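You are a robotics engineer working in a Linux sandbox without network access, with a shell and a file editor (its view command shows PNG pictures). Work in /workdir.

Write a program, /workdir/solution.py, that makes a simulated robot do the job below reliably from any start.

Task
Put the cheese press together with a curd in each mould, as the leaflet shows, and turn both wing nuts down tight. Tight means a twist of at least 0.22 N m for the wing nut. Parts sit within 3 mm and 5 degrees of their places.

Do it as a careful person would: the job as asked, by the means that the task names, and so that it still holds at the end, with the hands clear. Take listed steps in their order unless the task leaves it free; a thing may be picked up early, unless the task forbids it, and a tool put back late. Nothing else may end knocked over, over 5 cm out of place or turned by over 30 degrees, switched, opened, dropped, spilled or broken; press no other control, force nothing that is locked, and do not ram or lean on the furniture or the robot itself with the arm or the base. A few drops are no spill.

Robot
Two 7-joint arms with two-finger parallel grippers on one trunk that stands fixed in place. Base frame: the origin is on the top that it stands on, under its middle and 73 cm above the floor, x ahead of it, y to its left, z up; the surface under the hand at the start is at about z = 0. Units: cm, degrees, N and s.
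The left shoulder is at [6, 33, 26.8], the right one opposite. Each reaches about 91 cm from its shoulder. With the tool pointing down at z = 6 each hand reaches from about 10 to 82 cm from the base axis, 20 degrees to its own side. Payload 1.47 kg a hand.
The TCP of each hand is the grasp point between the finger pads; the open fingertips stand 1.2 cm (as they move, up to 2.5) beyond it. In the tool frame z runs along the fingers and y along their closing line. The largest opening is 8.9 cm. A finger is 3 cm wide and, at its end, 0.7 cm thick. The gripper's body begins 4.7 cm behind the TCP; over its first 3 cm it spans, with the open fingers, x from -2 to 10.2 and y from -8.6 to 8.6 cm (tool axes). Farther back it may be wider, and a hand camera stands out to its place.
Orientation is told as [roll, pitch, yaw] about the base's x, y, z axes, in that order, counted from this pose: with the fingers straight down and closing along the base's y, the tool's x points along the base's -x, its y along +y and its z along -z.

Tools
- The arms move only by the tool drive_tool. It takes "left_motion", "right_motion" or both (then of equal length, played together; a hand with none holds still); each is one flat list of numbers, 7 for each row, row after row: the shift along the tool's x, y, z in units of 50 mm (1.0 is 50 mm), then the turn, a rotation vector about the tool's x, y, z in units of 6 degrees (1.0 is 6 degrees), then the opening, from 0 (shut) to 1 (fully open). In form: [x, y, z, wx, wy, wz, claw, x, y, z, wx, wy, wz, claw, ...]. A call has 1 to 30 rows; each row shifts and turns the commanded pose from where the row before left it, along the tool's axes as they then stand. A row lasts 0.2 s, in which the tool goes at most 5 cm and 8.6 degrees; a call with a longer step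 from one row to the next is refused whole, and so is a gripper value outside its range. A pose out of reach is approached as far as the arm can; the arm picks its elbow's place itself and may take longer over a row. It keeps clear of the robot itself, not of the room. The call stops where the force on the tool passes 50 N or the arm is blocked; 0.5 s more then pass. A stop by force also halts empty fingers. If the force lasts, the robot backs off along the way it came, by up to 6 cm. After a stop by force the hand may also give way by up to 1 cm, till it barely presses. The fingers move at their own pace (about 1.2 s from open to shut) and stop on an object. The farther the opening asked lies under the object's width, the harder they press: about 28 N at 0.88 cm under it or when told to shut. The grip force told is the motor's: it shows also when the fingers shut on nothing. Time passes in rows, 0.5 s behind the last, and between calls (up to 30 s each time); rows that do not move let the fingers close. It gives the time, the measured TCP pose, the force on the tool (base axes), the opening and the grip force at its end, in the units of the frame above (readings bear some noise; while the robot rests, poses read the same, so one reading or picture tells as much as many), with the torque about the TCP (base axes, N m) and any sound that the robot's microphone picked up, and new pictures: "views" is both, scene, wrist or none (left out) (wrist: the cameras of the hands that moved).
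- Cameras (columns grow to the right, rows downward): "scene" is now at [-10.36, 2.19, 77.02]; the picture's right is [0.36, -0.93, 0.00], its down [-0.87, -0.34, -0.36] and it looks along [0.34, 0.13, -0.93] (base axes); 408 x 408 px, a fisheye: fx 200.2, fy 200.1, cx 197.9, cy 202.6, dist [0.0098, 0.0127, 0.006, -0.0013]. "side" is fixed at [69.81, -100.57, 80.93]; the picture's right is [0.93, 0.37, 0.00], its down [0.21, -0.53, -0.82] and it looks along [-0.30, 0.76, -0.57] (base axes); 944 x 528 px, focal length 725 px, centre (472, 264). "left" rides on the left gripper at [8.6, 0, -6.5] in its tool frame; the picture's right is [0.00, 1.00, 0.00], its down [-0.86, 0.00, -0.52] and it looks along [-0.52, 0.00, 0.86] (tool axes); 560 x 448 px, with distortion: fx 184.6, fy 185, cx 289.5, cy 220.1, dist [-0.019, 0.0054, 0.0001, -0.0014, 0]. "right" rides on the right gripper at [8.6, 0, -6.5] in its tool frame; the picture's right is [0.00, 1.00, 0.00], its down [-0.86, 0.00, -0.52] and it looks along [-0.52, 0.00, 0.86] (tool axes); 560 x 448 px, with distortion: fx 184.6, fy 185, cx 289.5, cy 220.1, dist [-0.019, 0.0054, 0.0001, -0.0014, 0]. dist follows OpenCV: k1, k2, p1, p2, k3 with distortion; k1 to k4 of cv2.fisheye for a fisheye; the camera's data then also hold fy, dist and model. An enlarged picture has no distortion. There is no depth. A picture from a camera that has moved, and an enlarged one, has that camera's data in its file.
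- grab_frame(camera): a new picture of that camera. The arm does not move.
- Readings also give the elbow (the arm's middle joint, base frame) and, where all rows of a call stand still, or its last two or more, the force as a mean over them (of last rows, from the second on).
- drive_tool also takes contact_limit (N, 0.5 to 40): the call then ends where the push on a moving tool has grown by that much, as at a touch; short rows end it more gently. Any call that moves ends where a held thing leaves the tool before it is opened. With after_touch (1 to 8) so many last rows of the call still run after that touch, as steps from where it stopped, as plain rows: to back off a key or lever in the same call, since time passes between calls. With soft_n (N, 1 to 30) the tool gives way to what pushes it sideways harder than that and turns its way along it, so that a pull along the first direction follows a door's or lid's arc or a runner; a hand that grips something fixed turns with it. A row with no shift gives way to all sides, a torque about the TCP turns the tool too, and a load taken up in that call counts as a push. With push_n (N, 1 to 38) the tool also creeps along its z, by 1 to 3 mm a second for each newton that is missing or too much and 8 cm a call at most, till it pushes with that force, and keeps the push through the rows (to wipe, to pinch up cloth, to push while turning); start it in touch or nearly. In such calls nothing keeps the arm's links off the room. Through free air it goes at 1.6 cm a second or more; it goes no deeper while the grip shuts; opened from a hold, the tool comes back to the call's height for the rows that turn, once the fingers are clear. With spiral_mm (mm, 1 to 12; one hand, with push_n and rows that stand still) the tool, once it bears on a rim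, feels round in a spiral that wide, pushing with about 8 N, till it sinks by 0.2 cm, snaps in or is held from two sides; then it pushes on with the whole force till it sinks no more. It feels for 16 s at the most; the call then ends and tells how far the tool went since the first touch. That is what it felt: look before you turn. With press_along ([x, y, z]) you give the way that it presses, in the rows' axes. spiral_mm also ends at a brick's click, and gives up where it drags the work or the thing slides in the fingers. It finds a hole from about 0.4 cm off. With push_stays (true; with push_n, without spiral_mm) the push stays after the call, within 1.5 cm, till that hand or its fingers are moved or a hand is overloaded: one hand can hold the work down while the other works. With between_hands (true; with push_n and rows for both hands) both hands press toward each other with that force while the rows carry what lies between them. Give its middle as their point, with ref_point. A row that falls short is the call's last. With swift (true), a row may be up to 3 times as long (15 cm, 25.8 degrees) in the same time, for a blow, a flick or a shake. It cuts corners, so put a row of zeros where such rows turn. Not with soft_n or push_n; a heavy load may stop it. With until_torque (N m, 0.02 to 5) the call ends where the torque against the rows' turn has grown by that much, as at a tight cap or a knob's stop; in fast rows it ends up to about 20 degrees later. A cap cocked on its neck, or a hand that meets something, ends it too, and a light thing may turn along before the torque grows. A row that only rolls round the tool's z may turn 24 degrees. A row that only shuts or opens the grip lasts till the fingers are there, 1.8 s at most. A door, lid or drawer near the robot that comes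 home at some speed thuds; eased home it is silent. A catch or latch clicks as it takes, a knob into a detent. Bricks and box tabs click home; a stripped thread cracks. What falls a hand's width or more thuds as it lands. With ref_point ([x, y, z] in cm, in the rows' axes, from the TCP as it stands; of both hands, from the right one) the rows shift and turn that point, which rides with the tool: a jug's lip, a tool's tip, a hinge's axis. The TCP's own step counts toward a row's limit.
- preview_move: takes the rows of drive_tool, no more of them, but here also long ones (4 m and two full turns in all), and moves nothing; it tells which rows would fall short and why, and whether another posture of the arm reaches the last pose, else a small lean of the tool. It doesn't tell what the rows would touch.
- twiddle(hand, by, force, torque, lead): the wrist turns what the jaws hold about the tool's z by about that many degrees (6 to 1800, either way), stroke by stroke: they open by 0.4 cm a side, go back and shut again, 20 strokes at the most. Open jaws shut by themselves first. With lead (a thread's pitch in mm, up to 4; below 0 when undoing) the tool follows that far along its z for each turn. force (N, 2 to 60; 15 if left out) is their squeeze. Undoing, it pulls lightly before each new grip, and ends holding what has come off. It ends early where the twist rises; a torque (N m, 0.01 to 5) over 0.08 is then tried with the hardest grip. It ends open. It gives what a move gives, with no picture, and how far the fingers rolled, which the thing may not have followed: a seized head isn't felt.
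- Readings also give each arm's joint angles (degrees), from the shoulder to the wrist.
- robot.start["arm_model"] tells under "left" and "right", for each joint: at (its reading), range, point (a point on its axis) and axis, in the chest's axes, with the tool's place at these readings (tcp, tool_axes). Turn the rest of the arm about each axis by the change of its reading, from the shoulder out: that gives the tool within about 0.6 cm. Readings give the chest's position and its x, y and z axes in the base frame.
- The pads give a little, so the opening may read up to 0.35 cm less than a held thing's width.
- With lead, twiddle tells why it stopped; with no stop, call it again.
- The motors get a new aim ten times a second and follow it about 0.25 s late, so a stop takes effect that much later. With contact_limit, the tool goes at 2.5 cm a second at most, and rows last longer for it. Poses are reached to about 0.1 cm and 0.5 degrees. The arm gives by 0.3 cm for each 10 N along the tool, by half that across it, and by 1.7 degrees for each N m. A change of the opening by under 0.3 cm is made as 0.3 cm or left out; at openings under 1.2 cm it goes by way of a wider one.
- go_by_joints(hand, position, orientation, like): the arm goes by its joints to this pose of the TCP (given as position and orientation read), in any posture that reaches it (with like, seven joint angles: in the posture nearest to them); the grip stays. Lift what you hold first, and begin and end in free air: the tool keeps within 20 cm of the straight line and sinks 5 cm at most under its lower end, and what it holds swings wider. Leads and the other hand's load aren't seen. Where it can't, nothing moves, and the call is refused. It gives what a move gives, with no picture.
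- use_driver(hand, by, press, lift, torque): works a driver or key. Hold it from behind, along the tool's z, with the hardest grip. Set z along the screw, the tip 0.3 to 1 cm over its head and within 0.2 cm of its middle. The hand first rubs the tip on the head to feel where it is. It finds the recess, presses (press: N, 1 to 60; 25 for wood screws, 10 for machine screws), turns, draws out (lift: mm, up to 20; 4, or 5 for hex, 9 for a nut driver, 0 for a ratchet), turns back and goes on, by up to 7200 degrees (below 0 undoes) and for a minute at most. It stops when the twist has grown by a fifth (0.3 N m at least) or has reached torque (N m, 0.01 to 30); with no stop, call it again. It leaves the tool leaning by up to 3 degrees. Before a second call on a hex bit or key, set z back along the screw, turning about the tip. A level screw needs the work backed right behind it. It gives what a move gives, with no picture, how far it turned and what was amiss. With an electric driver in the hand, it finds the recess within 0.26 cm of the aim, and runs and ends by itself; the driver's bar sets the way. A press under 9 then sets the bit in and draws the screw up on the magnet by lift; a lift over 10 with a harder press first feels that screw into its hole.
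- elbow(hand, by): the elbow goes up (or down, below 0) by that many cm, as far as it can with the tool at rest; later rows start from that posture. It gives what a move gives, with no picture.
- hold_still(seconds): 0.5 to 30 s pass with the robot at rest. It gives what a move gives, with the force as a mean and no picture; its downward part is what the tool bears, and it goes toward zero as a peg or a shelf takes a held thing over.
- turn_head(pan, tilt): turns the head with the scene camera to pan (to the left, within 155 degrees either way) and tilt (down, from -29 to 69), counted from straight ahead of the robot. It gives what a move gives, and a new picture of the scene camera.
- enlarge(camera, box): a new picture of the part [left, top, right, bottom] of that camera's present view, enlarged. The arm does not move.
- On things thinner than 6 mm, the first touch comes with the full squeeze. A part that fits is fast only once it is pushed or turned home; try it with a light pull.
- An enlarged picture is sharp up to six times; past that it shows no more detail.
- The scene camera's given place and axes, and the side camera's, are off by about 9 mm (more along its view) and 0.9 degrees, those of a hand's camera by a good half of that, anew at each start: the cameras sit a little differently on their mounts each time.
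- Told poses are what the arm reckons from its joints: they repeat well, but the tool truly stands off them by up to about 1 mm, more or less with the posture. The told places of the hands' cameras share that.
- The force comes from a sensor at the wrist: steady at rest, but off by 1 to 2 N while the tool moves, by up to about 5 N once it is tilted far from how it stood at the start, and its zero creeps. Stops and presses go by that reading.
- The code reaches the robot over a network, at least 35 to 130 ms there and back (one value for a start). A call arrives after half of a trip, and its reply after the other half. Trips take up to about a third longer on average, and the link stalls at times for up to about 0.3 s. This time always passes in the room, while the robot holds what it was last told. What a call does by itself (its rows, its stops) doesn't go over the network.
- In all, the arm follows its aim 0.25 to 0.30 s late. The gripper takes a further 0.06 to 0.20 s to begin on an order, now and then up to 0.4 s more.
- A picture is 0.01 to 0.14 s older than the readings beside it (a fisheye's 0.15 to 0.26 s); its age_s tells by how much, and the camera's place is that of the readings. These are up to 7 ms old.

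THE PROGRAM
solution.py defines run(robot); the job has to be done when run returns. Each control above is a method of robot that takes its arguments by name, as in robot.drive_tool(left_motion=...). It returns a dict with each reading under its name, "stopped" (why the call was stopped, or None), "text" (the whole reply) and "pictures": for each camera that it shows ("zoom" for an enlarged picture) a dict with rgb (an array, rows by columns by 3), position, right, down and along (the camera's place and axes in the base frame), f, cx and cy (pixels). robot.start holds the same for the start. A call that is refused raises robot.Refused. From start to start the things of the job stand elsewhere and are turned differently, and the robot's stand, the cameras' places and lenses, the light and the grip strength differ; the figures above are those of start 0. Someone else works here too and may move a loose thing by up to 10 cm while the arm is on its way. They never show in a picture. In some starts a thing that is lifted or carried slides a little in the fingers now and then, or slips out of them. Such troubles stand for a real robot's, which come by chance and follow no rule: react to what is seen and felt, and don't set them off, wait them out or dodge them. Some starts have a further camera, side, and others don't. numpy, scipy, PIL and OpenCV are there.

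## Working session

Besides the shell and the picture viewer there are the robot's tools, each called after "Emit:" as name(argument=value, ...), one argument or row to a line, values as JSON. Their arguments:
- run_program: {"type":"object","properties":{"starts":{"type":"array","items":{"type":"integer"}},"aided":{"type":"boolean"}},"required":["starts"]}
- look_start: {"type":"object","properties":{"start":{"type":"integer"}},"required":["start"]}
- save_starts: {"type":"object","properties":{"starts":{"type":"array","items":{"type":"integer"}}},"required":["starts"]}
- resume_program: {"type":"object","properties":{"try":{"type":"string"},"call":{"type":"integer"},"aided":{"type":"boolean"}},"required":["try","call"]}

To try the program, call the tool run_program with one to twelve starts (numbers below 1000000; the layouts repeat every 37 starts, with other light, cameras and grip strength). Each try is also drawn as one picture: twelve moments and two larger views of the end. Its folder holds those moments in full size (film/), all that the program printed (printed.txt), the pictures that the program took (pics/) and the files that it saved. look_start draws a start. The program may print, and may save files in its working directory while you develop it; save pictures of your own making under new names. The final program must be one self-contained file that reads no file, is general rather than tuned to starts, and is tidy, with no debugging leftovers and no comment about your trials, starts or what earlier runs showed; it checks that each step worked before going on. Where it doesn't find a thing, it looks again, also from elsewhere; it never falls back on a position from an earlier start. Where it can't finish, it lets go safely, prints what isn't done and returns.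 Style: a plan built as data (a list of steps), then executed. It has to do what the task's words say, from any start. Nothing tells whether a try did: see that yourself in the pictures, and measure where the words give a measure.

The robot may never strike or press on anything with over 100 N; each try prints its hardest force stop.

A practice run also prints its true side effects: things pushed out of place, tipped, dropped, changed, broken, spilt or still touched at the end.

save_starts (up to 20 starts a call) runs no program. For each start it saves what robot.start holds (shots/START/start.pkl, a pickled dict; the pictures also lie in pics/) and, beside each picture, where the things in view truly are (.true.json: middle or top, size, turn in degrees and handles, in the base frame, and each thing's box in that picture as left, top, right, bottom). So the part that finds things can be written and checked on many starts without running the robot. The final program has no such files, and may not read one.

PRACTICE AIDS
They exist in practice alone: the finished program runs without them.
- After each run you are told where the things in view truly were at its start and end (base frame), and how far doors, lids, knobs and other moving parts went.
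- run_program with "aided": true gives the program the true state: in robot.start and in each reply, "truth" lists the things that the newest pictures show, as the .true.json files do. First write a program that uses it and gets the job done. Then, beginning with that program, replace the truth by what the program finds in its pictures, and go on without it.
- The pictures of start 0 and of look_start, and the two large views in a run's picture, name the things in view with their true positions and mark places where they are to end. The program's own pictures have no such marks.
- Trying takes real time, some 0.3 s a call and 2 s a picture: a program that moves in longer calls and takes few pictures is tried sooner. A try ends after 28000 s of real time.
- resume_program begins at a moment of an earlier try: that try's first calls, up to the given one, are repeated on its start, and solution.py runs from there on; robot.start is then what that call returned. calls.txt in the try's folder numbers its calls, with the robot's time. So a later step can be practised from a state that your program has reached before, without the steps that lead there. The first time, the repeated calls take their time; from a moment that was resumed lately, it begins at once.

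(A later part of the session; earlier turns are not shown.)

```bash
cd /workdir; sed -n 1,380p src/g_work.py
```

```text
# ---------------------------------------------------------------- the work

@dataclass(frozen=True)
class Survey:
    """Look over the table for the base and the parts."""
    name: str


@dataclass(frozen=True)
class Place:
    """Put a part on another one. x and z are its seat in that one's frame; it first meets something entry above."""
    name: str
    kind: Kind
    onto: str
    x: float
    z: float
    entry: float


@dataclass(frozen=True)
class RunDown:
    """Turn a wing nut down its rod until it is close above its washer."""
    name: str
    nut: str


@dataclass(frozen=True)
class Tighten:
    """Turn the wing nuts until each takes a twist (N m)."""
    name: str
    nuts: tuple
    twist: float


def levelled(frame, height):
    return pose((*frame[:2, 3], height), turn(Z * heading(frame[:3, 0])))


def sits(step, seat, frame):
    """Whether a part in this pose is down in its seat."""
    offset = np.abs(carry(inverse(seat), frame[:3, 3])[:2]).max()
    askew = 0 if step.kind.round or step.kind is NUT else abs(wrap(2 * heading(seat[:3, :3].T @ frame[:3, 0])) / 2)
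    corners = step.kind.shape.corners
    height = (carry(frame, corners) - carry(seat, corners))[:, 2].max()
    return offset < min(0.9, 0.75 * step.entry) and height < min(0.55, 0.6 * step.entry) and max(lean(frame), askew) < 7


class Worker:
    def __init__(self, robot, plan):
        self.link, self.plan = Link(robot), plan
        self.arms = [Arm(self.link, name) for name in ("left", "right")]
        self.bench = None
        self.built = {}         # the name of each step that is done, and its part
        self.held = None
        self.failed = []        # (arm, tool pose) of the grasps that the hand did not get to

    def undone(self):
        return [step for step in self.plan if step.name not in self.built]

    def perform(self, step):
        {Survey: self.get_bearings, Place: self.place, RunDown: self.run_down, Tighten: self.tighten}[type(step)](step)

    # ------------------------------------------------------------ getting about

    def travel(self, arm, end):
        """Goes up, across at the lowest height that clears everything, and down."""
        other = self.arms[arm is self.arms[0]]
        if end is not arm.rest:
            self.park(other)
        _, points, room = hand_model(round(arm.claw, 1))
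        obstacles = [Thing(IDLE_HAND, pose(other.aim[:3, 3])), *self.bench.besides()]
        if self.held:
            shape = self.held.thing.kind.shape
            load = carry(self.held.hold, np.r_[shape.corners, shape.points])
            points, room = np.r_[points, load], np.r_[room, np.full(len(load), 0.3)]
            obstacles.remove(self.held.thing)
        far = np.linalg.norm(end[:2, 3] - arm.aim[:2, 3]) > 12
        height = min(arm.aim[2, 3], end[2, 3])
        while height < 48:
            up, over = (raised(frame, max(0, height - frame[2, 3])) for frame in (arm.aim, end))
            swept = np.array([carry(frame, points) for frame in [up, *arm.between(up, over, 3, 10)]])
            if (not far or swept[..., 2].min() > 9) and self.bench.gap(swept, room, obstacles) > 1.5:
                if arm.reaches(up, over, end):
                    arm.move(up, over, end)
                    return
                height += 6
            height += 2
        raise Trouble(f"the {arm.name} hand has no free way")

    def park(self, arm):
        if np.linalg.norm(arm.aim[:3, 3] - arm.rest[:3, 3]) > 3:
            arm.claw = FULL_OPENING
            try:
                self.travel(arm, arm.rest)
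            except Trouble:
                arm.untangle()
            if abs(arm.read("joint angles")[2]) > 35:
                arm.untangle()

    # ------------------------------------------------------------ looking

    def look_round(self, arm, target, twists, distance=42):
        """Pictures of a place from several sides."""
        views, arm.claw = [], FULL_OPENING
        for number, twist in enumerate(twists):
            bearing = heading(target - arm.shoulder) + 180 + twist * arm.side
            for down in (52, 62, 72, 85)[2 * (number % 2):]:
                station = arm.viewpoint(target, bearing, down, distance)
                try:
                    if arm.may_reach(station):
                        self.travel(arm, station)
                        views.append(arm.picture(carry(station @ CAMERA, [(-0.76, -1, 1), (0.76, 0.18, 1)])))
                        break
                except Trouble:
                    continue
        return views

    def find_the_mat(self):
        for arm in self.arms:
            arm.move(raised(arm.aim, max(0, 34 - arm.aim[2, 3])))
        for arm in self.arms:
            arm.untangle()
        views = []
        for arm, x, y in [(arm, x, y) for x, y in ((35, 15), (25, 45), (45, 0)) for arm in self.arms]:
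            station = arm.viewpoint(np.array([x, y * arm.side, 0]), 180, 85, 55, above=20)
            if arm.reaches(station):
                arm.move(station)
                views.append(arm.picture(carry(station @ CAMERA, [(-1.5, -1.2, 1), (1.5, 0.2, 1)])))
                mat = find_mat(views)
                if mat is not None and arm is self.arms[0]:
                    return mat
                arm.move(arm.rest)
                if mat is not None:
                    return mat
        raise Trouble("the mat is not to be seen")

    def survey(self):
        """Looks over the whole table: each arm at its own end of the mat and at the middle."""
        views = []
        for arm in self.arms:
            middle = self.bench.mat.pose[:3, 3] + [-2, 0, 2]
            end = middle + self.bench.mat.pose[:3, 0] * 29 * arm.side
            views += self.look_round(arm, end, (-140, -70, 0, 70, 140)) + self.look_round(arm, middle, (140, 50, -50, -140))
        return views

    def get_bearings(self, step):
        """Finds the mat, the base and the parts, and learns how the cameras sit."""
        self.built = {}
        self.bench = bench = Bench(self.find_the_mat())
        bench.things = [Thing(Kind("unknown", Shape([slab(50, 25, 20)])), bench.mat.pose)]
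        views = self.survey()
        bench.things = []
        own = {arm: [view for view in views if view.side == arm.side] for arm in self.arms}
        for arm in self.arms:
            arm.correction = calibrate(own[arm])
            for view in own[arm]:
                view.correct(arm.correction)
        self.update(views, bench.mat.pose[:3, 3], (22, 22), (BASE,))
        if not bench.things:
            raise Trouble("the base is not to be seen")
        base = bench.things[0]
        # Seen from above, a camera's height on its mount stays in doubt. The base, flat on the mat, settles it.
        for arm in self.arms:
            seen = fit_edges(BASE.shape, base.pose, own[arm], play=(1, 1, 1, 0.05, 0.05, 2)).pose
            note("level", arm.name, seen[:3, 3], arm.correction[:3, 3])  # dev
            arm.correction = inverse(CAMERA) @ pose(Z * np.clip(seen[2, 3] - MAT_TOP, -0.6, 0.6)) @ CAMERA @ arm.correction
            for view in own[arm]:
                view.correct(arm.correction)
        base.pose = fit_edges(BASE.shape, pose((*base.pose[:2, 3], MAT_TOP), turn(Z * heading(base.pose[:3, 0]))), views,
                              play=(1, 1, 0.001, 0.001, 0.001, 2)).pose
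        base.placed, self.built["base"] = True, base
        bench.mat.pose[:] = fit_edges(MAT.shape, bench.mat.pose, views, as_obstacles([base]),
                                      play=(2, 2, 0.001, 0.001, 0.001, 2), reach=2).pose
        self.update(views, bench.mat.pose[:3, 3] - 4 * X, (30, 57))
        self.built[step.name] = base

    def update(self, views, middle, half, kinds=PARTS, top=10):
        """Checks the things in a region against new pictures, and searches it for the missing ones."""
        bench = self.bench
        if self.built and in_sight(views, self.built["base"].middle):
            base = self.built["base"]
            fit = examine(BASE, base.pose, views, bench.besides(base), play=(1, 1, 0.05, 0.01, 0.01, 5), reach=1.2)
            note("  base", differences(np.array([base.pose, fit.pose]))[0], fit.support, fit.count)  # dev
            if fit.support > 0.55 and fit.count > 150:
                self.follow_part(base, fit.pose)
        for thing in [thing for thing in bench.things if thing.kind is not BASE]:
            if (np.abs(thing.middle - middle)[:2] < half).all() and in_sight(views, thing.middle):
                fit = examine(thing.kind, thing.pose, views, bench.besides(thing), reach=0.4)
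                note("  recheck", thing.kind.name, thing.placed, fit.support, fit.colour, fit.count)  # dev
                if fit.count > 40 and (fit.close_trust < 0.3 if thing.placed else fit.trust < 0.45):
                    self.forget(thing)
                elif fit.trust > 0.5 and not thing.placed:
                    thing.pose = tidy(thing.kind, fit.pose, bench.mat)
        for step in self.open_seats():
            if bench.missing(step.kind):
                fit = examine(step.kind, self.seat(step), views, bench.besides(), play=(0.4, 0.4, 0.1, 1, 1, 3), reach=0.8)
                note("  seat", step.name, fit.support, fit.colour, fit.count)  # dev
                if fit.count > 30 and fit.close_trust > 0.62:
                    bench.things.append(Thing(step.kind, fit.pose))
        kinds = [kind for kind in kinds if bench.missing(kind)]
        if kinds and views:
            hull = Hull(views, [*(middle[:2] - half), 0.2], [*(middle[:2] + half), top],
                        {kind.colour for kind in kinds}, bench.besides())
            for kind in kinds:
                bench.things += detect(kind, bench.missing(kind), hull, views, bench.mat, bench.besides())
        for step in self.open_seats():
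            for thing in bench.loose(step.kind):
                if step.name not in self.built and sits(step, self.seat(step), thing.pose):
                    self.count_in(step, thing)
        note("things", [(t.kind.name, t.middle.round(1).tolist(), round(lean(t.pose))) for t in bench.things if not t.placed])  # dev

    def open_seats(self):
        """The steps whose places stand ready; a part that fell may have come to rest in one."""
        return [step for step in self.undone() if isinstance(step, Place) and step.onto in self.built]

    def count_in(self, step, thing):
        height = self.seat(step)[2, 3]
        thing.pose = levelled(thing.pose, min(height, thing.pose[2, 3]) if thing.kind is NUT else height)
        thing.placed, self.built[step.name] = True, thing

    def forget(self, thing):
        self.bench.things = [other for other in self.bench.things if other is not thing]
        self.built = {name: other for name, other in self.built.items() if other is not thing}

    def search(self, place, kind):
        """Looks for a thing that is not where it was: round that place, then all over, then where it may have rolled."""
        mat = self.bench.mat.pose
        self.look_over(place)
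        if self.bench.missing(kind):
            self.update(self.survey(), mat[:3, 3] - 4 * X, (38, 64), top=14)
        outskirts = [*carry(mat, [(x, y, 0) for x in (-52, 52) for y in (-14, 14)]), (8, 16, 0), (8, -16, 0)]
        for spot in sorted(outskirts, key=lambda spot: np.linalg.norm(place - spot)):
            if self.bench.missing(kind):
                self.look_over(spot)

    def look_over(self, place):
        target = np.array([*place[:2], 3])
        self.update(self.look_round(nearest(self.arms, target), target, (-130, -45, 45, 130)), target, (24, 24), top=24)

    def close_look(self, arm, *things, margin=1.5):
        """A picture of some (shape, pose) pairs."""
        corners = np.vstack([carry(frame, shape.corners) for shape, frame in things])
        return arm.picture(np.vstack([corners + margin * axis for axis in (X, Y, -X, -Y)]))

    def refit(self, thing, view, other_guesses, **options):
        fit = best_fit(thing.kind, [thing.pose, *other_guesses], view, self.bench.besides(thing), **options)
        note("refit", thing.kind.name, differences(np.array([thing.pose, fit.pose]))[0], fit.support, fit.colour, fit.count)  # dev
        SHOW(view, thing.kind, fit.pose, "placed" if thing.placed else "loose")  # dev
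        return fit

    def inspect(self, arm, thing):
        """Measures a loose thing from close by."""
        sway = 0.01 if lean(thing.pose) < 0.01 else 9
        view = self.close_look(arm, (thing.kind.shape, thing.pose))
        fit = self.refit(thing, view, slid(thing.kind, thing.pose), play=(0.5, 0.5, 0.05, sway, sway, 5))
        if fit.close_trust < 0.5:
            self.forget(thing)
            raise Lost(f"the {thing.kind.name} is no longer where it was", thing)
        thing.pose = tidy(thing.kind, fit.pose, self.bench.mat)

    # ------------------------------------------------------------ taking and putting

    def choose(self, things, goal):
        """The best grasp for any of these things that an arm can carry through, or None."""
        streams = [grasps(self.bench, self.arms, thing, goal) for thing in things]
        untried = (grasp for grasp in heapq.merge(*streams, key=lambda grasp: grasp.cost)
                   if not any(arm is grasp.arm and alike(tool, grasp.tool, 1.5, 25) for arm, tool in self.failed))
        for grasp in itertools.islice(untried, 14):
            take, put = grasp.tool, goal.pose @ grasp.put @ inverse(grasp.hold)
            self.park(self.arms[grasp.arm is self.arms[0]])
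            if grasp.arm.reaches(backed(take, STANDOFF), take, raised(take, 12), raised(put, goal.rise), put):
                note("grasp", grasp.arm.name, grasp.thing.kind.name, grasp.cost, grasp.arm.coordinates(take), grasp.arm.coordinates(put), grasp.hold[:3, 3], grasp.opening, grasp.drop)  # dev
                return grasp
        return None

    def take(self, grasp):
        arm, thing, width, planned = grasp.arm, grasp.thing, grasp.pinch.width, grasp.tool
        arm.claw = FULL_OPENING
        self.failed.append((arm, planned))
        self.travel(arm, backed(planned, STANDOFF))
        self.failed.pop()
        self.inspect(arm, thing)
        tool = grasp.tool
        if not alike(tool, planned, 0.7, 30) or self.bench.hand_gap([raised(tool, 0.12)], grasp.opening, self.bench.besides(thing)) < -0.1:
            raise Trouble(f"the {thing.kind.name} has shifted")
        arm.claw = grasp.opening
        arm.move(backed(tool, STANDOFF - 2), backed(tool, 6), step=0.8)
        touched = arm.move(tool, step=0.5, contact_limit=7)
        if touched and np.linalg.norm(arm.aim[:3, 3] - tool[:3, 3]) > 0.35:
            self.failed.append((arm, tool))
            arm.move(backed(arm.aim, STANDOFF), step=2)
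            raise Lost(f"the fingers met something beside the {thing.kind.name}", thing)
        if grasp.pinch.scoops:
            self.feel_for_surface(grasp)
        arm.grip(width - grasp.pinch.squeeze)
        if thing.kind.squeezed:
            arm.settle()
        note("gripped", touched, arm.read("opening"), arm.read("finger_force"), arm.read("force"), arm.read("moment"))  # dev
        if not self.holding(grasp):
            arm.grip(grasp.opening)
            arm.move(backed(arm.aim, STANDOFF), step=2)
            raise Lost(f"the fingers missed the {thing.kind.name}", thing)
        rolled = inverse(unrolling(thing.pose, grasp.pinch.askew))
        self.held, grasp.hold, grasp.put, grasp.origin = grasp, grasp.hold @ rolled, grasp.put @ rolled, arm.aim
        arm.move(raised(arm.aim, 1.5), step=0.6)
        arm.move(raised(arm.aim, 4), step=2)
        self.check_hold(self.close_look(arm, (thing.kind.shape, arm.pose @ grasp.hold)))

    def feel_for_surface(self, grasp):
        """Sets the open hand so that its fingertips, which reach out as they close, will end on the surface."""
        arm, tool = grasp.arm, grasp.tool
        reach = fingertip(grasp.pinch.width) - fingertip(grasp.opening)
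        touched = arm.move(raised(tool, -reach - 0.5), step=0.1, contact_limit=2.5)
        note("surface", touched, (arm.pose - tool)[2, 3] + reach, arm.read("force"))  # dev
        arm.move(raised(arm.aim, reach) if touched else tool)
        grasp.hold = inverse(arm.aim) @ tool @ grasp.hold

    def holding(self, grasp):
        """Whether the fingers press on something of the right width."""
        opening, pinch = grasp.arm.read("opening"), grasp.pinch
        return max(0.12, pinch.width - 0.95) < opening < pinch.width + 0.5 and grasp.arm.read("finger_force") > 1

    def check_hold(self, view):
        """Measures how the part sits between the fingers now.

        A part that is held off its middle sags, but levels again as it lands: so its sag is not counted.
        """
        grasp = self.held
        kind, tool = grasp.thing.kind, view.tool
        kind = replace(kind, shape=kind.squeezed or kind.shape)
        pinch = pose(carry(grasp.hold, grasp.pinch.middle))
        sag = 5 * np.sign(carry(grasp.hold, kind.shape.middle)[1] - pinch[1, 3]) * (abs(grasp.pinch.middle[1]) > 1)
        slips = [(0, 0), (0.4, 0), (0, 10), (0, -10), (0.9, 0), (0.4, 22), (0.4, -22), (0, 40), (0, -40)]
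        guesses = [tool @ pose(Z * slide) @ pinch @ spin((droop, angle, 0)) @ inverse(pinch) @ grasp.hold
                   for slide, angle in slips for droop in sorted({0.6 * sag, 1.4 * sag})]
        fit = best_fit(kind, guesses + slid(kind, guesses[0]), view, self.bench.besides(grasp.thing), axes=tool[:3, :3],
                       pivot=grasp.pinch.middle, play=(0.2, 0.1, 0.08, 0.7 + abs(sag), 3, 1), reach=0.4)
        slip = inverse(tool @ pinch) @ fit.pose @ inverse(grasp.hold) @ pinch
        note("hold", differences(np.array([np.eye(4), slip]))[0], fit.support, fit.colour, fit.count, grasp.arm.read("opening"), grasp.arm.read("finger_force"))  # dev
        SHOW(view, kind, fit.pose, "held")  # dev
        if fit.close_trust < 0.45 or not self.holding(grasp):
            raise Trouble(f"the {kind.name} is not as it should be between the fingers")
        grasp.thing.pose = fit.pose
        grasp.hold = pinch @ pose(slip[:3, 3], turn(turn_vector(slip[:3, :3]) * [not sag, 1, 1])) @ inverse(pinch) @ grasp.hold
        if np.linalg.norm(slip[:3, 3]) > 2:
            raise Trouble(f"the {kind.name} is held in the wrong place")

    def let_go(self, arm):
        """Opens the fingers and rises clear of the part."""
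        grasp, self.held = self.held, None
        arm.grip(grasp.pinch.width + 2 * RELEASE_SLACK)
        finger_under_it = abs(arm.aim[2, 1]) > 0.15
        arm.move(backed(arm.aim, 3) if finger_under_it else raised(arm.aim, 3), step=1)
        arm.move(raised(arm.aim, 6), step=3)

    def lower(self, arm, end, entry, firm):
        """Goes straight down to a pose, slowly where the part enters and where it lands. Returns what is left."""
        height = arm.aim[2, 3] - end[2, 3]
        frames = [arm.aim]
        while height > -0.3 * firm + 1e-6:
            gentle = -0.5 < height - entry < 0.8 or height < 0.8
            height = max(height - (0.18 if gentle else 0.5), -0.3 * firm)
            frames.append(raised(end, height))
        touched = arm.follow(frames, contact_limit=3 if self.held.thing.kind.squeezed else 6)
        left = arm.pose[2, 3] - end[2, 3]
        note("lower", touched, left, arm.read("force"), arm.read("moment"))  # dev
        return left

    def feel_in(self, arm):
        """Feels round in a spiral until the part sinks into its place."""
        self.link.call("drive_tool", **arm.rows([arm.aim] * 3, arm.claw), push_n=3, spiral_mm=4,
                       press_along=(-arm.aim[2, :3]).tolist())
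        note("spiral", arm.pose[:3, 3] - arm.aim[:3, 3], self.link.reply["stopped"])  # dev
        arm.aim = arm.pose

    def seat(self, step):
        return self.built[step.onto].pose @ pose((step.x, 0, step.z))
```

```bash
cd /workdir; sed -n 381,700p src/g_work.py; cat src/h_plan.py src/i_run.py; cat dev/hooks.py
```

```text
    def measure_place(self, step, view, play):
        """Corrects the pose of what a part is to go onto, as this arm sees it from here."""
        parent = self.built[step.onto]
        nearby = [pose(shift) @ parent.pose for shift in circle(0.5, 0, count=6)[1:]]
        fit = self.refit(parent, view, nearby, play=(play, play, 0.04, 0.01, 0.01, 0.3), reach=0.4)
        if fit.count > 40 and fit.support < 0.35:
            raise Lost(f"the place for {step.name} is not as it should be", parent)
        if fit.support > 0.55:
            self.follow_part(parent, fit.pose)

    def follow_part(self, part, seen):
        """Takes note that a part of the press is seen in a new pose; what stands on it has moved with it."""
        change, moved = levelled(seen, part.pose[2, 3]) @ inverse(part.pose), [part]
        for step in self.plan:
            if isinstance(step, Place) and step.name in self.built and self.built.get(step.onto) in moved:
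                moved.append(self.built[step.name])
        for thing in moved:
            thing.pose = change @ thing.pose

    def sight(self, step, grasp):
        """Measures a part's place with the hand still empty, for the part will hide it."""
        arm, seat = grasp.arm, self.seat(step)
        arm.claw = FULL_OPENING
        with contextlib.suppress(Trouble):
            self.travel(arm, raised(seat @ grasp.put @ inverse(grasp.hold), step.entry + (12 if step.x == 0 else 4)))
            self.measure_place(step, self.close_look(arm, (step.kind.shape, raised(seat, step.entry - 2)), margin=3), 0.3)

    def line_up(self, step):
        """Brings the held part over its place, measuring both in one picture. Returns the tool's pose there."""
        grasp = self.held
        arm, shape = grasp.arm, step.kind.shape

        def tool():
            return self.seat(step) @ grasp.put @ inverse(grasp.hold)

        self.travel(arm, raised(tool(), step.entry + HOVER))
        for _ in range(3):
            mouth = raised(self.seat(step), step.entry - 2)
            view = self.close_look(arm, (shape, arm.pose @ grasp.hold), (shape, mouth), margin=2.5)
            self.check_hold(view)
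            self.measure_place(step, view, 0.15)
            hover = raised(tool(), step.entry + HOVER)
            if alike(hover, view.tool, 0.3, 2):
                break
            arm.move(hover, step=0.5)
        arm.move(raised(tool(), step.entry + 1.2), step=0.8)
        return tool()

    def insert(self, step):
        """Lowers the held part into its place, and feels for the way in where it catches on the rim."""
        grasp = self.held
        arm, entry, firm = grasp.arm, step.entry - grasp.drop, grasp.drop == 0
        enough = 0.9 if entry < 0.8 else 0.5 if firm else 1.0
        for _ in range(3):
            end = raised(self.line_up(step), grasp.drop)
            for attempt in range(4):
                left = self.lower(arm, raised(arm.aim, (end - arm.aim)[2, 3]) if attempt else end, entry, firm)
                if left < enough:
                    return
                if left > entry - 0.6 or attempt == 2:
                    if step.kind.squeezed or attempt == 3:
                        break
                    self.feel_in(arm)
            arm.move(raised(arm.aim, max(0, entry + 2 - left)), step=1.5)
        raise Trouble(f"{step.name} does not go into its place")

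    def shift(self, thing, goal):
        """Moves a thing to a goal on the mat, if a hand can."""
        grasp = self.choose([thing], goal)
        if grasp:
            self.take(grasp)
            self.put_down(goal.pose @ grasp.put)
            if abs(goal.pose[2, 0]) > 0.4:
                self.look_afresh(thing)
        return grasp is not None

    def nudge(self, thing, goal):
        """Pushes a thing a little way, if a hand can, and looks how it then lies."""
        ways = sorted(pushes(self.bench, self.arms, thing, goal), key=lambda way: way[0])
        for _, arm, start, end in ways[:8]:
            arm.claw = 0
            if arm.reaches(raised(start, STANDOFF), start, end):
                note("nudge", arm.name, thing.middle, start[:3, 3], end[:3, 3])  # dev
                self.travel(arm, raised(start, STANDOFF))
                arm.move(raised(start, 4), step=2)
                if not arm.move(start, step=0.5, contact_limit=5):
                    arm.move(end, step=0.3, contact_limit=6)
                    arm.move(pose(0.6 * unit((start - end)[:3, 3])) @ arm.aim, step=0.5)
                arm.move(raised(arm.aim, STANDOFF), step=2)
                self.look_afresh(thing)
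                return True
        return False

    def look_afresh(self, thing):
        self.forget(thing)
        self.search(thing.middle, thing.kind)

    def rearrange(self, things, goal):
        """Makes one of these things easier to take, for no hand can bring any to a goal as it is."""
        spots = [(thing, spot) for thing in things
                 for spot in self.bench.free_spots(thing, (goal.pose[:3, 3] + 3 * thing.middle) / 4)]
        moves = itertools.chain(((thing, standing(thing.kind, spot)) for thing, spot in spots),
                                waypoints(self.bench, self.arms, spots), clearings(self.bench, self.arms, things, goal))
        if any(self.shift(*move) for move in moves):
            return
        self.failed.clear()
        before = things[0]
        self.look_afresh(before)
        for thing in self.bench.loose(before.kind):
            unchanged = np.linalg.norm(thing.middle - before.middle) < 0.6 and abs(lean(thing.pose) - lean(before.pose)) < 15
            if unchanged and not self.nudge(thing, goal):
                raise Trouble(f"no hand can take the {thing.kind.name}")

    def put_down(self, spot):
        """Lowers what is in the hand onto the mat, until it or a finger touches."""
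        grasp = self.held
        arm, thing = grasp.arm, grasp.thing
        self.travel(arm, raised(spot @ inverse(grasp.hold), 4))
        with contextlib.suppress(Trouble):
            self.check_hold(self.close_look(arm, (thing.kind.shape, arm.pose @ grasp.hold)))
        end = spot @ inverse(grasp.hold)
        arm.move(raised(end, 3), step=1)
        self.lower(arm, end, 0.6, True)
        thing.pose = spot if lean(spot) > 45 else levelled(spot, MAT_TOP)
        self.let_go(arm)

    def judge(self, thing, views):
        """The fit of a part in its seat, unless the pictures show it clearly better elsewhere."""
        others = self.bench.besides(thing)
        seated = examine(thing.kind, thing.pose, views, others, play=(0.25, 0.25, 0.03, 0.1, 0.1, 2), reach=0.4)
        free = max((examine(thing.kind, raised(thing.pose, height), views, others, play=(0.4, 0.4, 0.4, 4, 4, 3))
                    for height in (0, 0.3)), key=lambda fit: fit.support)
        for fit in seated, free: note("judge", thing.kind.name, differences(np.array([thing.pose, fit.pose]))[0], fit.support, fit.colour, fit.count)  # dev
        SHOW(views[-1], thing.kind, seated.pose, "judged")  # dev
        return free if free.support > seated.support + 0.06 else seated

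    def confirm(self, step, grasp):
        """Looks whether a part sits in its place, in doubt from two more sides, and if so counts the step as done."""
        arm, thing = grasp.arm, grasp.thing
        views = [self.close_look(arm, (step.kind.shape, thing.pose))]
        if self.built[step.onto].kind is MOULD:
            self.measure_place(step, views[0], 0.25)
        thing.pose = seat = self.seat(step) @ grasp.put
        fit = self.judge(thing, views)
        if fit.close_trust < 0.6 or not sits(step, seat, fit.pose):
            fit = self.judge(thing, views + self.look_round(arm, thing.middle, (-110, 110), 28))
        if fit.close_trust < 0.45:
            self.forget(thing)
            raise Lost(f"{step.name} is not to be seen in its place", thing)
        thing.pose = fit.pose
        if not sits(step, seat, thing.pose):
            raise Trouble(f"{step.name} does not sit in its place")
        self.count_in(step, thing)

    def place(self, step):
        """Puts a part in its place, or, if no hand can as yet, prepares for that."""
        seat, things = self.seat(step), self.bench.loose(step.kind)
        if not things:
            raise Lost(f"no {step.kind.name} is to be seen", Thing(step.kind, seat))
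        to_base = inverse(self.built["base"].pose)
        on_the_press = [thing for thing in things if (np.abs(carry(to_base, thing.middle)[:2]) < (16.5, 6.5)).all()]
        things = on_the_press or things
        goal = Goal(seat, step.entry + HOVER, step.kind.drop, 3 if step.kind is NUT else 62)
        grasp = self.choose(things, goal)
        if not grasp:
            self.rearrange(things, goal)
            return
        if step.onto == "base":
            self.sight(step, grasp)
        self.take(grasp)
        self.insert(step)
        grasp.thing.pose = self.seat(step) @ grasp.put
        self.let_go(grasp.arm)
        self.confirm(step, grasp)

    # ------------------------------------------------------------ turning the nuts

    def at_hub(self, arm, nut, twist=None):
        """The tool pose at a nut's hub: with the wrist at some twist, or else so that the wings bear on the pads' edges."""
        height = MAT_TOP + NUT_SEAT + 0.55 + fingertip(HUB)
        place = arm.coordinates(pose((*nut.pose[:2, 3], height), DOWN))
        place[5] = (heading(nut.pose[:3, 0]) - WING_LAG - place[1] + 60) % 180 - 60 if twist is None else twist
        return arm.frame(place)

    def watch(self, arm, nut):
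        """Measures how a nut stands on its rod, from two opposite sides so that the camera's errors cancel."""
        places = []
        for twist in (-90, 90):
            arm.roll(arm.twist - twist)
            view = self.close_look(arm, (NUT.shape, nut.pose))
            turned = [nut.pose @ spin(Z * angle) for angle in (15, -15, 30, -30, 45, -45, 60, -60, 75, -75, 90)]
            best = self.refit(nut, view, turned, play=(0.3, 0.3, 0.15, 0.01, 0.01, 15))
            if best.close_trust < 0.45:
                arm.move(raised(arm.aim, 6), step=2)
                raise Lost("a wing nut is not to be seen on its rod", nut)
            places.append(best.pose[:3, 3])
            nut.pose = pose(nut.pose[:3, 3], turn(Z * heading(best.pose[:3, 0])))
        nut.pose[:3, 3] = np.mean(places, axis=0)

    def stroke(self, arm, nut, wanted):
        """Turns a nut by up to half a turn, or until it takes the wanted twist. Returns the angle and that twist."""
        arm.move(self.at_hub(arm, nut), step=1)
        unloaded, start, felt = arm.read("moment")[2], arm.twist, 0.0
        arm.grip(0)
        log = [arm.twist, arm.read("opening"), arm.read("force")]  # dev
        try:
            if abs(arm.read("opening") - HUB) < 0.5:
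                arm.move(raised(arm.aim, -0.1))
                resists = arm.roll(arm.twist + 90, 20, until_torque=0.12)
                while resists and felt < wanted and arm.twist > -90:
                    arm.roll(6)
                    felt = arm.read("moment")[2] - unloaded
                    log.append(f"{arm.twist:.0f}:{felt:.2f}")  # dev
                nut.pose = nut.pose @ spin(Z * (arm.twist - start))
            note("stroke", self.built["wing nut 2"] is nut, *log, arm.read("moment")[2])  # dev
        finally:
            arm.grip(ROUND_THE_WINGS)
        return start - arm.twist, felt

    def screw(self, nut, angle, wanted):
        """Turns a nut down by about an angle, or until it takes the wanted twist. Returns the twist that it took."""
        arm = nearest(self.arms, nut.middle)
        arm.claw = ROUND_THE_WINGS
        self.travel(arm, raised(self.at_hub(arm, nut, -90), 3))
        self.watch(arm, nut)
        for _ in range(3 + angle // 150):
            turned, felt = self.stroke(arm, nut, wanted)
            self.watch(arm, nut)
            angle -= turned
            if angle < 90 or felt >= wanted:
                break
        arm.move(raised(arm.aim, 6), step=2)
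        return felt

    def run_down(self, step):
        """Brings a nut close above its washer."""
        nut = self.built[step.nut]
        self.screw(nut, round((nut.pose[2, 3] - MAT_TOP - NUT_SEAT - 0.2) / LEAD * 360), 0.15)
        if nut.pose[2, 3] > MAT_TOP + NUT_SEAT + 0.55:
            raise Trouble(f"{step.nut} does not run down its rod")
        self.built[step.name] = nut

    def tighten(self, step):
        """Gives the nuts half a turn each in turn, so that the bar stays level, until both take the twist."""
        nuts = [self.built[name] for name in step.nuts]
        for _ in range(8):
            felt = [self.screw(nut, 180, step.twist) for nut in nuts]
            if min(felt) >= step.twist:
                break
        else:
            raise Trouble("the wing nuts do not get tight")
        if max(nut.pose[2, 3] for nut in nuts) > MAT_TOP + NUT_SEAT + 0.5:
            raise Trouble("a wing nut binds before it is down on its washer")
        print("The wing nuts took {:.2f} and {:.2f} N m.".format(*felt))
        self.built[step.name] = nuts[0]

    # ------------------------------------------------------------ recovering

    def unload(self):
        """Sets what is in the hand down on a free spot."""
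        grasp = self.held
        arm, thing = grasp.arm, grasp.thing
        for spot in self.bench.free_spots(thing, arm.aim[:3, 3]):
            ways = ways_to_put(self.bench, [arm], thing, grasp.pinch, inverse(grasp.hold), Goal(spot, drop=0.9))[arm]
            for _, put, _ in sorted(ways, key=lambda way: way[0])[:2]:
                with contextlib.suppress(Trouble):
                    return self.put_down(spot @ put)
                if not (self.held and self.holding(grasp)):
                    return
        self.travel(arm, raised(grasp.origin, 5))
        self.set_down()

    def set_down(self):
        """Lowers what is in the hand until it meets something, and lets it go there."""
        arm, thing = self.held.arm, self.held.thing
        arm.move(raised(arm.aim, -arm.aim[2, 3]), step=0.5, contact_limit=5)
        thing.pose = arm.pose @ self.held.hold
        self.let_go(arm)

    def recover(self, trouble):
        """Empties the hand, and looks again where things may have changed."""
        self.link.call("hold_still", seconds=1.0)
        grasp = self.held
        if grasp and self.holding(grasp):
            self.unload()
        if self.held:
            grasp.thing.pose, self.held = grasp.arm.pose @ grasp.hold, None
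            self.forget(grasp.thing)
            trouble = Lost(f"the {grasp.thing.kind.name} has fallen", grasp.thing)
            with contextlib.suppress(Trouble):
                grasp.arm.move(raised(grasp.arm.aim, 6), step=2)
        if isinstance(trouble, Lost):
            self.search(trouble.place, trouble.kind)

    def stand_down(self):
        """Lets go of anything that is still held, and takes both hands away."""
        for release in (self.unload, self.set_down):
            with contextlib.suppress(Trouble):
                if self.held and self.holding(self.held):
                    release()
        self.held = None
        for arm in self.arms if self.bench else ():
            with contextlib.suppress(Trouble):
                self.park(arm)


# ---------------------------------------------------------------- the plan

TIGHT = 0.75    # N m: well over the 0.22 asked for, as a nut loses some twist while the other is turned
ATTEMPTS = 20   # at each step


def on_rods(name, kind, x, z):
    return Place(name, kind, "base", x, z, ROD_TOP - z)


PLAN = [Survey("finding the parts"),
        Place("the pan", PAN, "base", 0, RECESS_FLOOR, BASE_TOP - RECESS_FLOOR),
        Place("the mould holder", HOLDER, "the pan", 0, FLOOR, 2 - FLOOR),
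        *(Place(f"mould {n}", MOULD, "the mould holder", x, 0, 1.0) for n, x in enumerate(MOULDS, 1)),
        *(Place(f"curd {n}", CURD, f"mould {n}", 0, FLOOR, 6.5 - FLOOR) for n in (1, 2, 3)),
        *(Place(f"plunger {n}", PLUNGER, f"mould {n}", 0, FLOOR + 4.2, 2.3 - FLOOR) for n in (1, 2, 3)),
        *(on_rods(f"spacer {n}", SPACER, x, BASE_TOP) for n, x in enumerate(RODS, 1)),
        on_rods("the guide bar", GUIDE_BAR, 0, BASE_TOP + 8),
        on_rods("the press bar", PRESS_BAR, 0, STEMS_TOP),
        *(on_rods(f"washer {n}", WASHER, x, STEMS_TOP + 1.8) for n, x in enumerate(RODS, 1)),
        *(on_rods(f"wing nut {n}", NUT, x, ROD_TOP - PLAIN_TIP) for n, x in enumerate(RODS, 1)),
        *(RunDown(f"running down wing nut {n}", f"wing nut {n}") for n in (2, 1)),
        Tighten("tightening the wing nuts", ("wing nut 1", "wing nut 2"), TIGHT)]


def run(robot):
    worker, attempts, trouble = Worker(robot, PLAN), collections.Counter(), None
    while worker.undone() and attempts[worker.undone()[0]] < ATTEMPTS:
        step = worker.undone()[0]
        attempts[step] += 1
        try:
            if trouble:
                worker.recover(trouble)
                trouble = None
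            if worker.undone()[:1] == [step]:
                worker.perform(step)
                dump(worker, f"{PLAN.index(step):02d}" if step.name in worker.built else f"r{_N[0]}")  # dev
        except Exception as error:
            print(f"At {step.name}: {error}")
            note("TROUBLE", error, "" if isinstance(error, Trouble) else traceback.format_exc()[-600:]); dump(worker, f"t{_N[0]}")  # dev
            trouble = error
    worker.stand_down()
    left = ", ".join(step.name for step in worker.undone())
    print(f"Not done: {left}." if left else "The press is put together and both wing nuts are tight.")


# ---- dev hooks
import pickle, time, traceback, os
np.set_printoptions(precision=2,suppress=True,linewidth=250)
_F=None;_T0=time.time();_W=None;_N=[0]
def note(*a):
    global _F
    if _F is None:_F=open('out.txt','w')
    c=_W.link.reply['clock'] if _W else 0
    print(f'{c:6.1f} #{_N[0]}',*[f'{x:.2f}' if isinstance(x,(float,np.floating)) else x for x in a],file=_F,flush=True)
def DEBUG(kind,rated,g): note('  detect',kind.name,' '.join(f'({f.trust:.2f} n{f.count} {f.pose[:3,3].round().astype(int)} {lean(f.pose):.0f})' for f in sorted(rated,key=lambda f:-f.trust)[:4]))
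REC=[];_S={};DELTA=False
def SHOW(view,kind,fr,tag=''):
    mid=carry(fr,kind.shape.middle);ax=turn(Z*heading(view.tool[:3,0]));T=_TRUTH.get('now',[])
    if T:
        arm=_W.arms[view.side<0];REC.append(dict(call=_N[0],kind=kind.name,tag=tag,pose=fr,mid=mid,tool=view.tool,aim=arm.aim,side=view.side,truth=[{k:t[k] for k in('name','centre','yaw','tilt')} for t in T],corr=arm.correction))
    im=_S.get(id(view))
    if im is None or im[0] is not view: _S.clear();im=_S[id(view)]=(view,view.rgb[...,::-1].copy(),_N[0])
    sh=kind.shape;P=carry(fr,sh.outline(carry(inverse(fr),view.eye)));ok=view.open_to(P,[(sh,fr,-.03)])
    for u in view.project(P[ok])[0]: cv2.circle(im[1],tuple(np.round(u*16).astype(int).tolist()),14,(255,0,255),-1,cv2.LINE_AA,4)
    cv2.imwrite(f'ov_{im[2]:04d}.jpg',im[1])
_TRUTH={}
def truth_of(w,thing):
    T=[t for t in _TRUTH.get('now',[]) if np.linalg.norm(np.array(t['centre'])-thing.middle)<1.5 and t['name'].split()[-1][:4] in thing.kind.name+' round']
    note('  truth',thing.middle,[(t['name'],t['centre'],t['foot_top_z'],t['tilt'],t['yaw']) for t in T])
class Counted:
    def __init__(s,r): s._r=r;s.start=r.start;s.Refused=r.Refused
    def __getattr__(s,k):
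        f=getattr(s._r,k)
        def g(**kw):
            _N[0]+=1;r=f(**kw)
            if k=='enlarge': _SIDES[_N[0]]=kw['camera']
            if k=='enlarge' and _W and DELTA:
                a=[a for a in _W.arms if a.name==kw['camera']][0];note('  delta',differences(np.array([pose(a.aim[:3,3]),pose(a.pose[:3,3])]))[0,:3],turn_vector(a.pose[:3,:3]@a.aim[:3,:3].T))
            if r.get('truth'): _TRUTH['now']=r['truth']['things'] if isinstance(r['truth'],dict) else r['truth']
            if k=='preview_move' and 'fall short' in r['text']: note('  preview',r['text'][:150].replace('\n',' '))
            elif k not in('preview_move','enlarge') and r.get('stopped'): note('  stop',r['stopped'][:70])
            return r
        return g
KINDS={k.name:k for k in(BASE,*PARTS)}
def dump(w,tag):
    b=w.bench
    if not w.built: return
    pickle.dump(dict(call=_N[0],sides=_SIDES,tag=tag,key=KEY(w.link.reply),mat=b.mat.pose,things=[(t.kind.name,t.pose,t.placed) for t in b.things],built={k:b.things.index(t) for k,t in w.built.items()},
        arms=[dict(correction=a.correction,bias=a.bias,aim=a.aim,claw=a.claw,lens={**a.lens,'rgb':np.zeros(a.lens['rgb'].shape[:2]+(0,),np.uint8)}) for a in w.arms]),open(f'state_{tag}.pkl','wb'))
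    note('=====',tag)
    if REC: pickle.dump(REC,open('rec.pkl','wb'))
def KEY(r): return np.r_[r['left_joint angles'],r['right_joint angles'],r['left_position'],r['right_position'],r['clock']/10]
def find_state(robot):
    import glob
    if robot.start['clock']<1: return None
    best=min(((np.abs(d['key']-KEY(robot.start)).max(),i,d) for i,f in enumerate(sorted(glob.glob('/workdir/runs/*/state_*.pkl'))[::-1][:400]) for d in [pickle.load(open(f,'rb'))] if 'key' in d),key=lambda e:e[:2])
    note('resume',best[0],best[2]['tag']);return best[2]
def restore(robot,d):
    robot.start=dict(robot.start);robot.start['pictures']={n:a['lens'] for n,a in zip(('left','right'),d['arms'])}
    robot.start['pictures']={n:{**p,'rgb':np.zeros(p['rgb'].shape[:2]+(3,),np.uint8)} for n,p in robot.start['pictures'].items()};w=_Worker(robot,PLAN);w.bench=Bench(d['mat']);w.bench.things=[Thing(KINDS[n],p,pl) for n,p,pl in d['things']];w.built={k:w.bench.things[i] for k,i in d['built'].items()}
    w.built[PLAN[0].name]=w.built['base']
    for a,x in zip(w.arms,d['arms']): a.__dict__.update(x)
    _N[0]=d['call'];return w

_SIDES={};_Worker=Worker;_run=run
def begin(robot):
    global _W
    robot=Counted(robot);d=find_state(robot)
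    _W=restore(robot,d) if d else _Worker(robot,PLAN)
    return _W
```

```bash
cd /workdir; cp -r src src_bak9; cat /tmp/t10.py; cat dev/offs.py; cat dev/bias.py; cat dev/lg.sh; cat dev/sub.py; ls runs | tail -15
```

```text
exec(open('/workdir/dev/offs.py').read())
for run,st in (('038_start6','13'),('038_start6','t497'),('038_start29','t481'),('038_start24','t560')):
    w=load_state(f'/workdir/runs/{run}/state_{st}.pkl');b=w.bench;bar=b.loose(GUIDE_BAR)[0];step=PLAN[14]
    goal=Goal(w.seat(step),step.entry+HOVER,step.kind.drop)
    print(run,st,bar.middle,'axis',bar.pose[:3,0],'z',bar.pose[:3,2],'mat',b.mat.pose[:3,3],heading(b.mat.pose[:3,0]))
    for cost,pinch,tool in holds(GUIDE_BAR):
        for sym in symmetries(GUIDE_BAR,bar.pose):
            at=bar.pose@sym@tool;others=b.besides(bar);op=pinch.width+1
            gaps={o.kind.name:round(b.gap(np.array([carry(f,hand_model(op)[1]) for f in [backed(at,d) for d in (0,1.2,3,6,9)]]),hand_model(op)[2],[o]),2) for o in others}
            print('  ',round(cost,1),round(lean(at)),[a.may_reach(at) and a.may_reach(backed(at,9)) for a in w.arms],[a.coordinates(at)[[0,1,5]].round() for a in w.arms],round(b.hand_gap([at],pinch.width,others),2),{k:v for k,v in gaps.items() if v<1})
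        t=ways_to_take(b,w.arms,bar,pinch,tool);p=ways_to_put(b,w.arms,bar,pinch,tool,goal);print('   take',[len(x) for x in t.values()],'put',[len(x) for x in p.values()])
import sys,glob;sys.path.insert(0,'/workdir/dev')
exec(compile(open('/workdir/solution.py').read(),'solution.py','exec'))
def note(*a): print(*[f'{x:.2f}' if isinstance(x,(float,np.floating)) else x for x in a])
class R: pass
def load_state(path):
    s=int(path.split('start')[1].split('/')[0])%37
    r=R();r.start=pickle.load(open(f'/workdir/shots/{s}/start.pkl','rb'));w=restore(r,pickle.load(open(path,'rb')))
    for a in w.arms: a.reaches=lambda *way,a=a: all(map(a.may_reach,way))
    w.park=lambda a:None
    return w
import pickle,glob,sys,numpy as np,collections
np.set_printoptions(precision=2,suppress=True,linewidth=200)
NAME={'pan':'pan','mould holder':'holder','mould':'cheese mould','plunger':'plunger','guide bar':'guide','press bar':'press bar','spacer':'spacer','curd':'curd','washer':'washer'}
E=collections.defaultdict(list);P=collections.defaultdict(list)
for f in [f for p in sys.argv[1:] for f in glob.glob(f'/workdir/runs/{p}*/rec.pkl')]:
    R=pickle.load(open(f,'rb'));bars=[t['centre'] for t in R[-1]['truth'] if 'press bar' in t['name'] and t['centre'][2]>15]
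    for r in R:
        if r['kind'] not in NAME: continue
        T=[np.array(t['centre']) for t in r['truth'] if NAME[r['kind']] in t['name']];T=[t for t in T if np.linalg.norm(t-r['mid'])<1]
        if T: E[r['kind'],r['tag'],r['side']].append(r['mid']-T[0])
    # where things stood before the guide bar came
    before=[r for r in R if r['kind']=='spacer' and r['tag']=='judged']
    first=[t['centre'] for t in R[0]['truth'] if 'pan' in t['name']]
    if before:
        T=before[-1]['truth'];sp=[t['centre'] for t in T if 'spacer' in t['name'] and 7.3<t['centre'][2]<7.8]
        if len(sp)<2: continue
        c=np.mean(sp,0)[:2];row=[]
        for k in('pan','holder','cheese mould','plunger'):
            for t in T:
                if k in t['name']:
                    d=np.array(t['centre'][:2])-c;d[1]-=6.7*round(d[1]/6.7)
                    if np.abs(d).max()<1: P[k].append(d);row+=[d]*(k=='plunger')
        print(f.split('/')[-2],np.array(row).ravel())
for k in sorted(E): print(k,len(E[k]),np.mean(E[k],0),np.std(E[k],0))
for k in P: print(k,np.mean(P[k],0),np.std(P[k],0))
# lg.sh run [from-tag] : the log, short
grep -v "  detect\| things \|  stop stopped in row.*changed" /workdir/runs/$1/out.txt | sed -n "/${2:-.}/,\$p" | sed 's/  */ /g' | cut -c1-${3:-190}
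def sub(f,a,b,n=1):
    f='/workdir/src/'+f if '/' not in f else f
    s=open(f).read();assert s.count(a)>=1,(f,a);open(f,'w').write(s.replace(a,b,n))
035_start11
036_start11
037_start12
038_start13
038_start17
038_start18
038_start19
038_start21
038_start22
038_start23
038_start24
038_start25
038_start26
038_start29
038_start6
```

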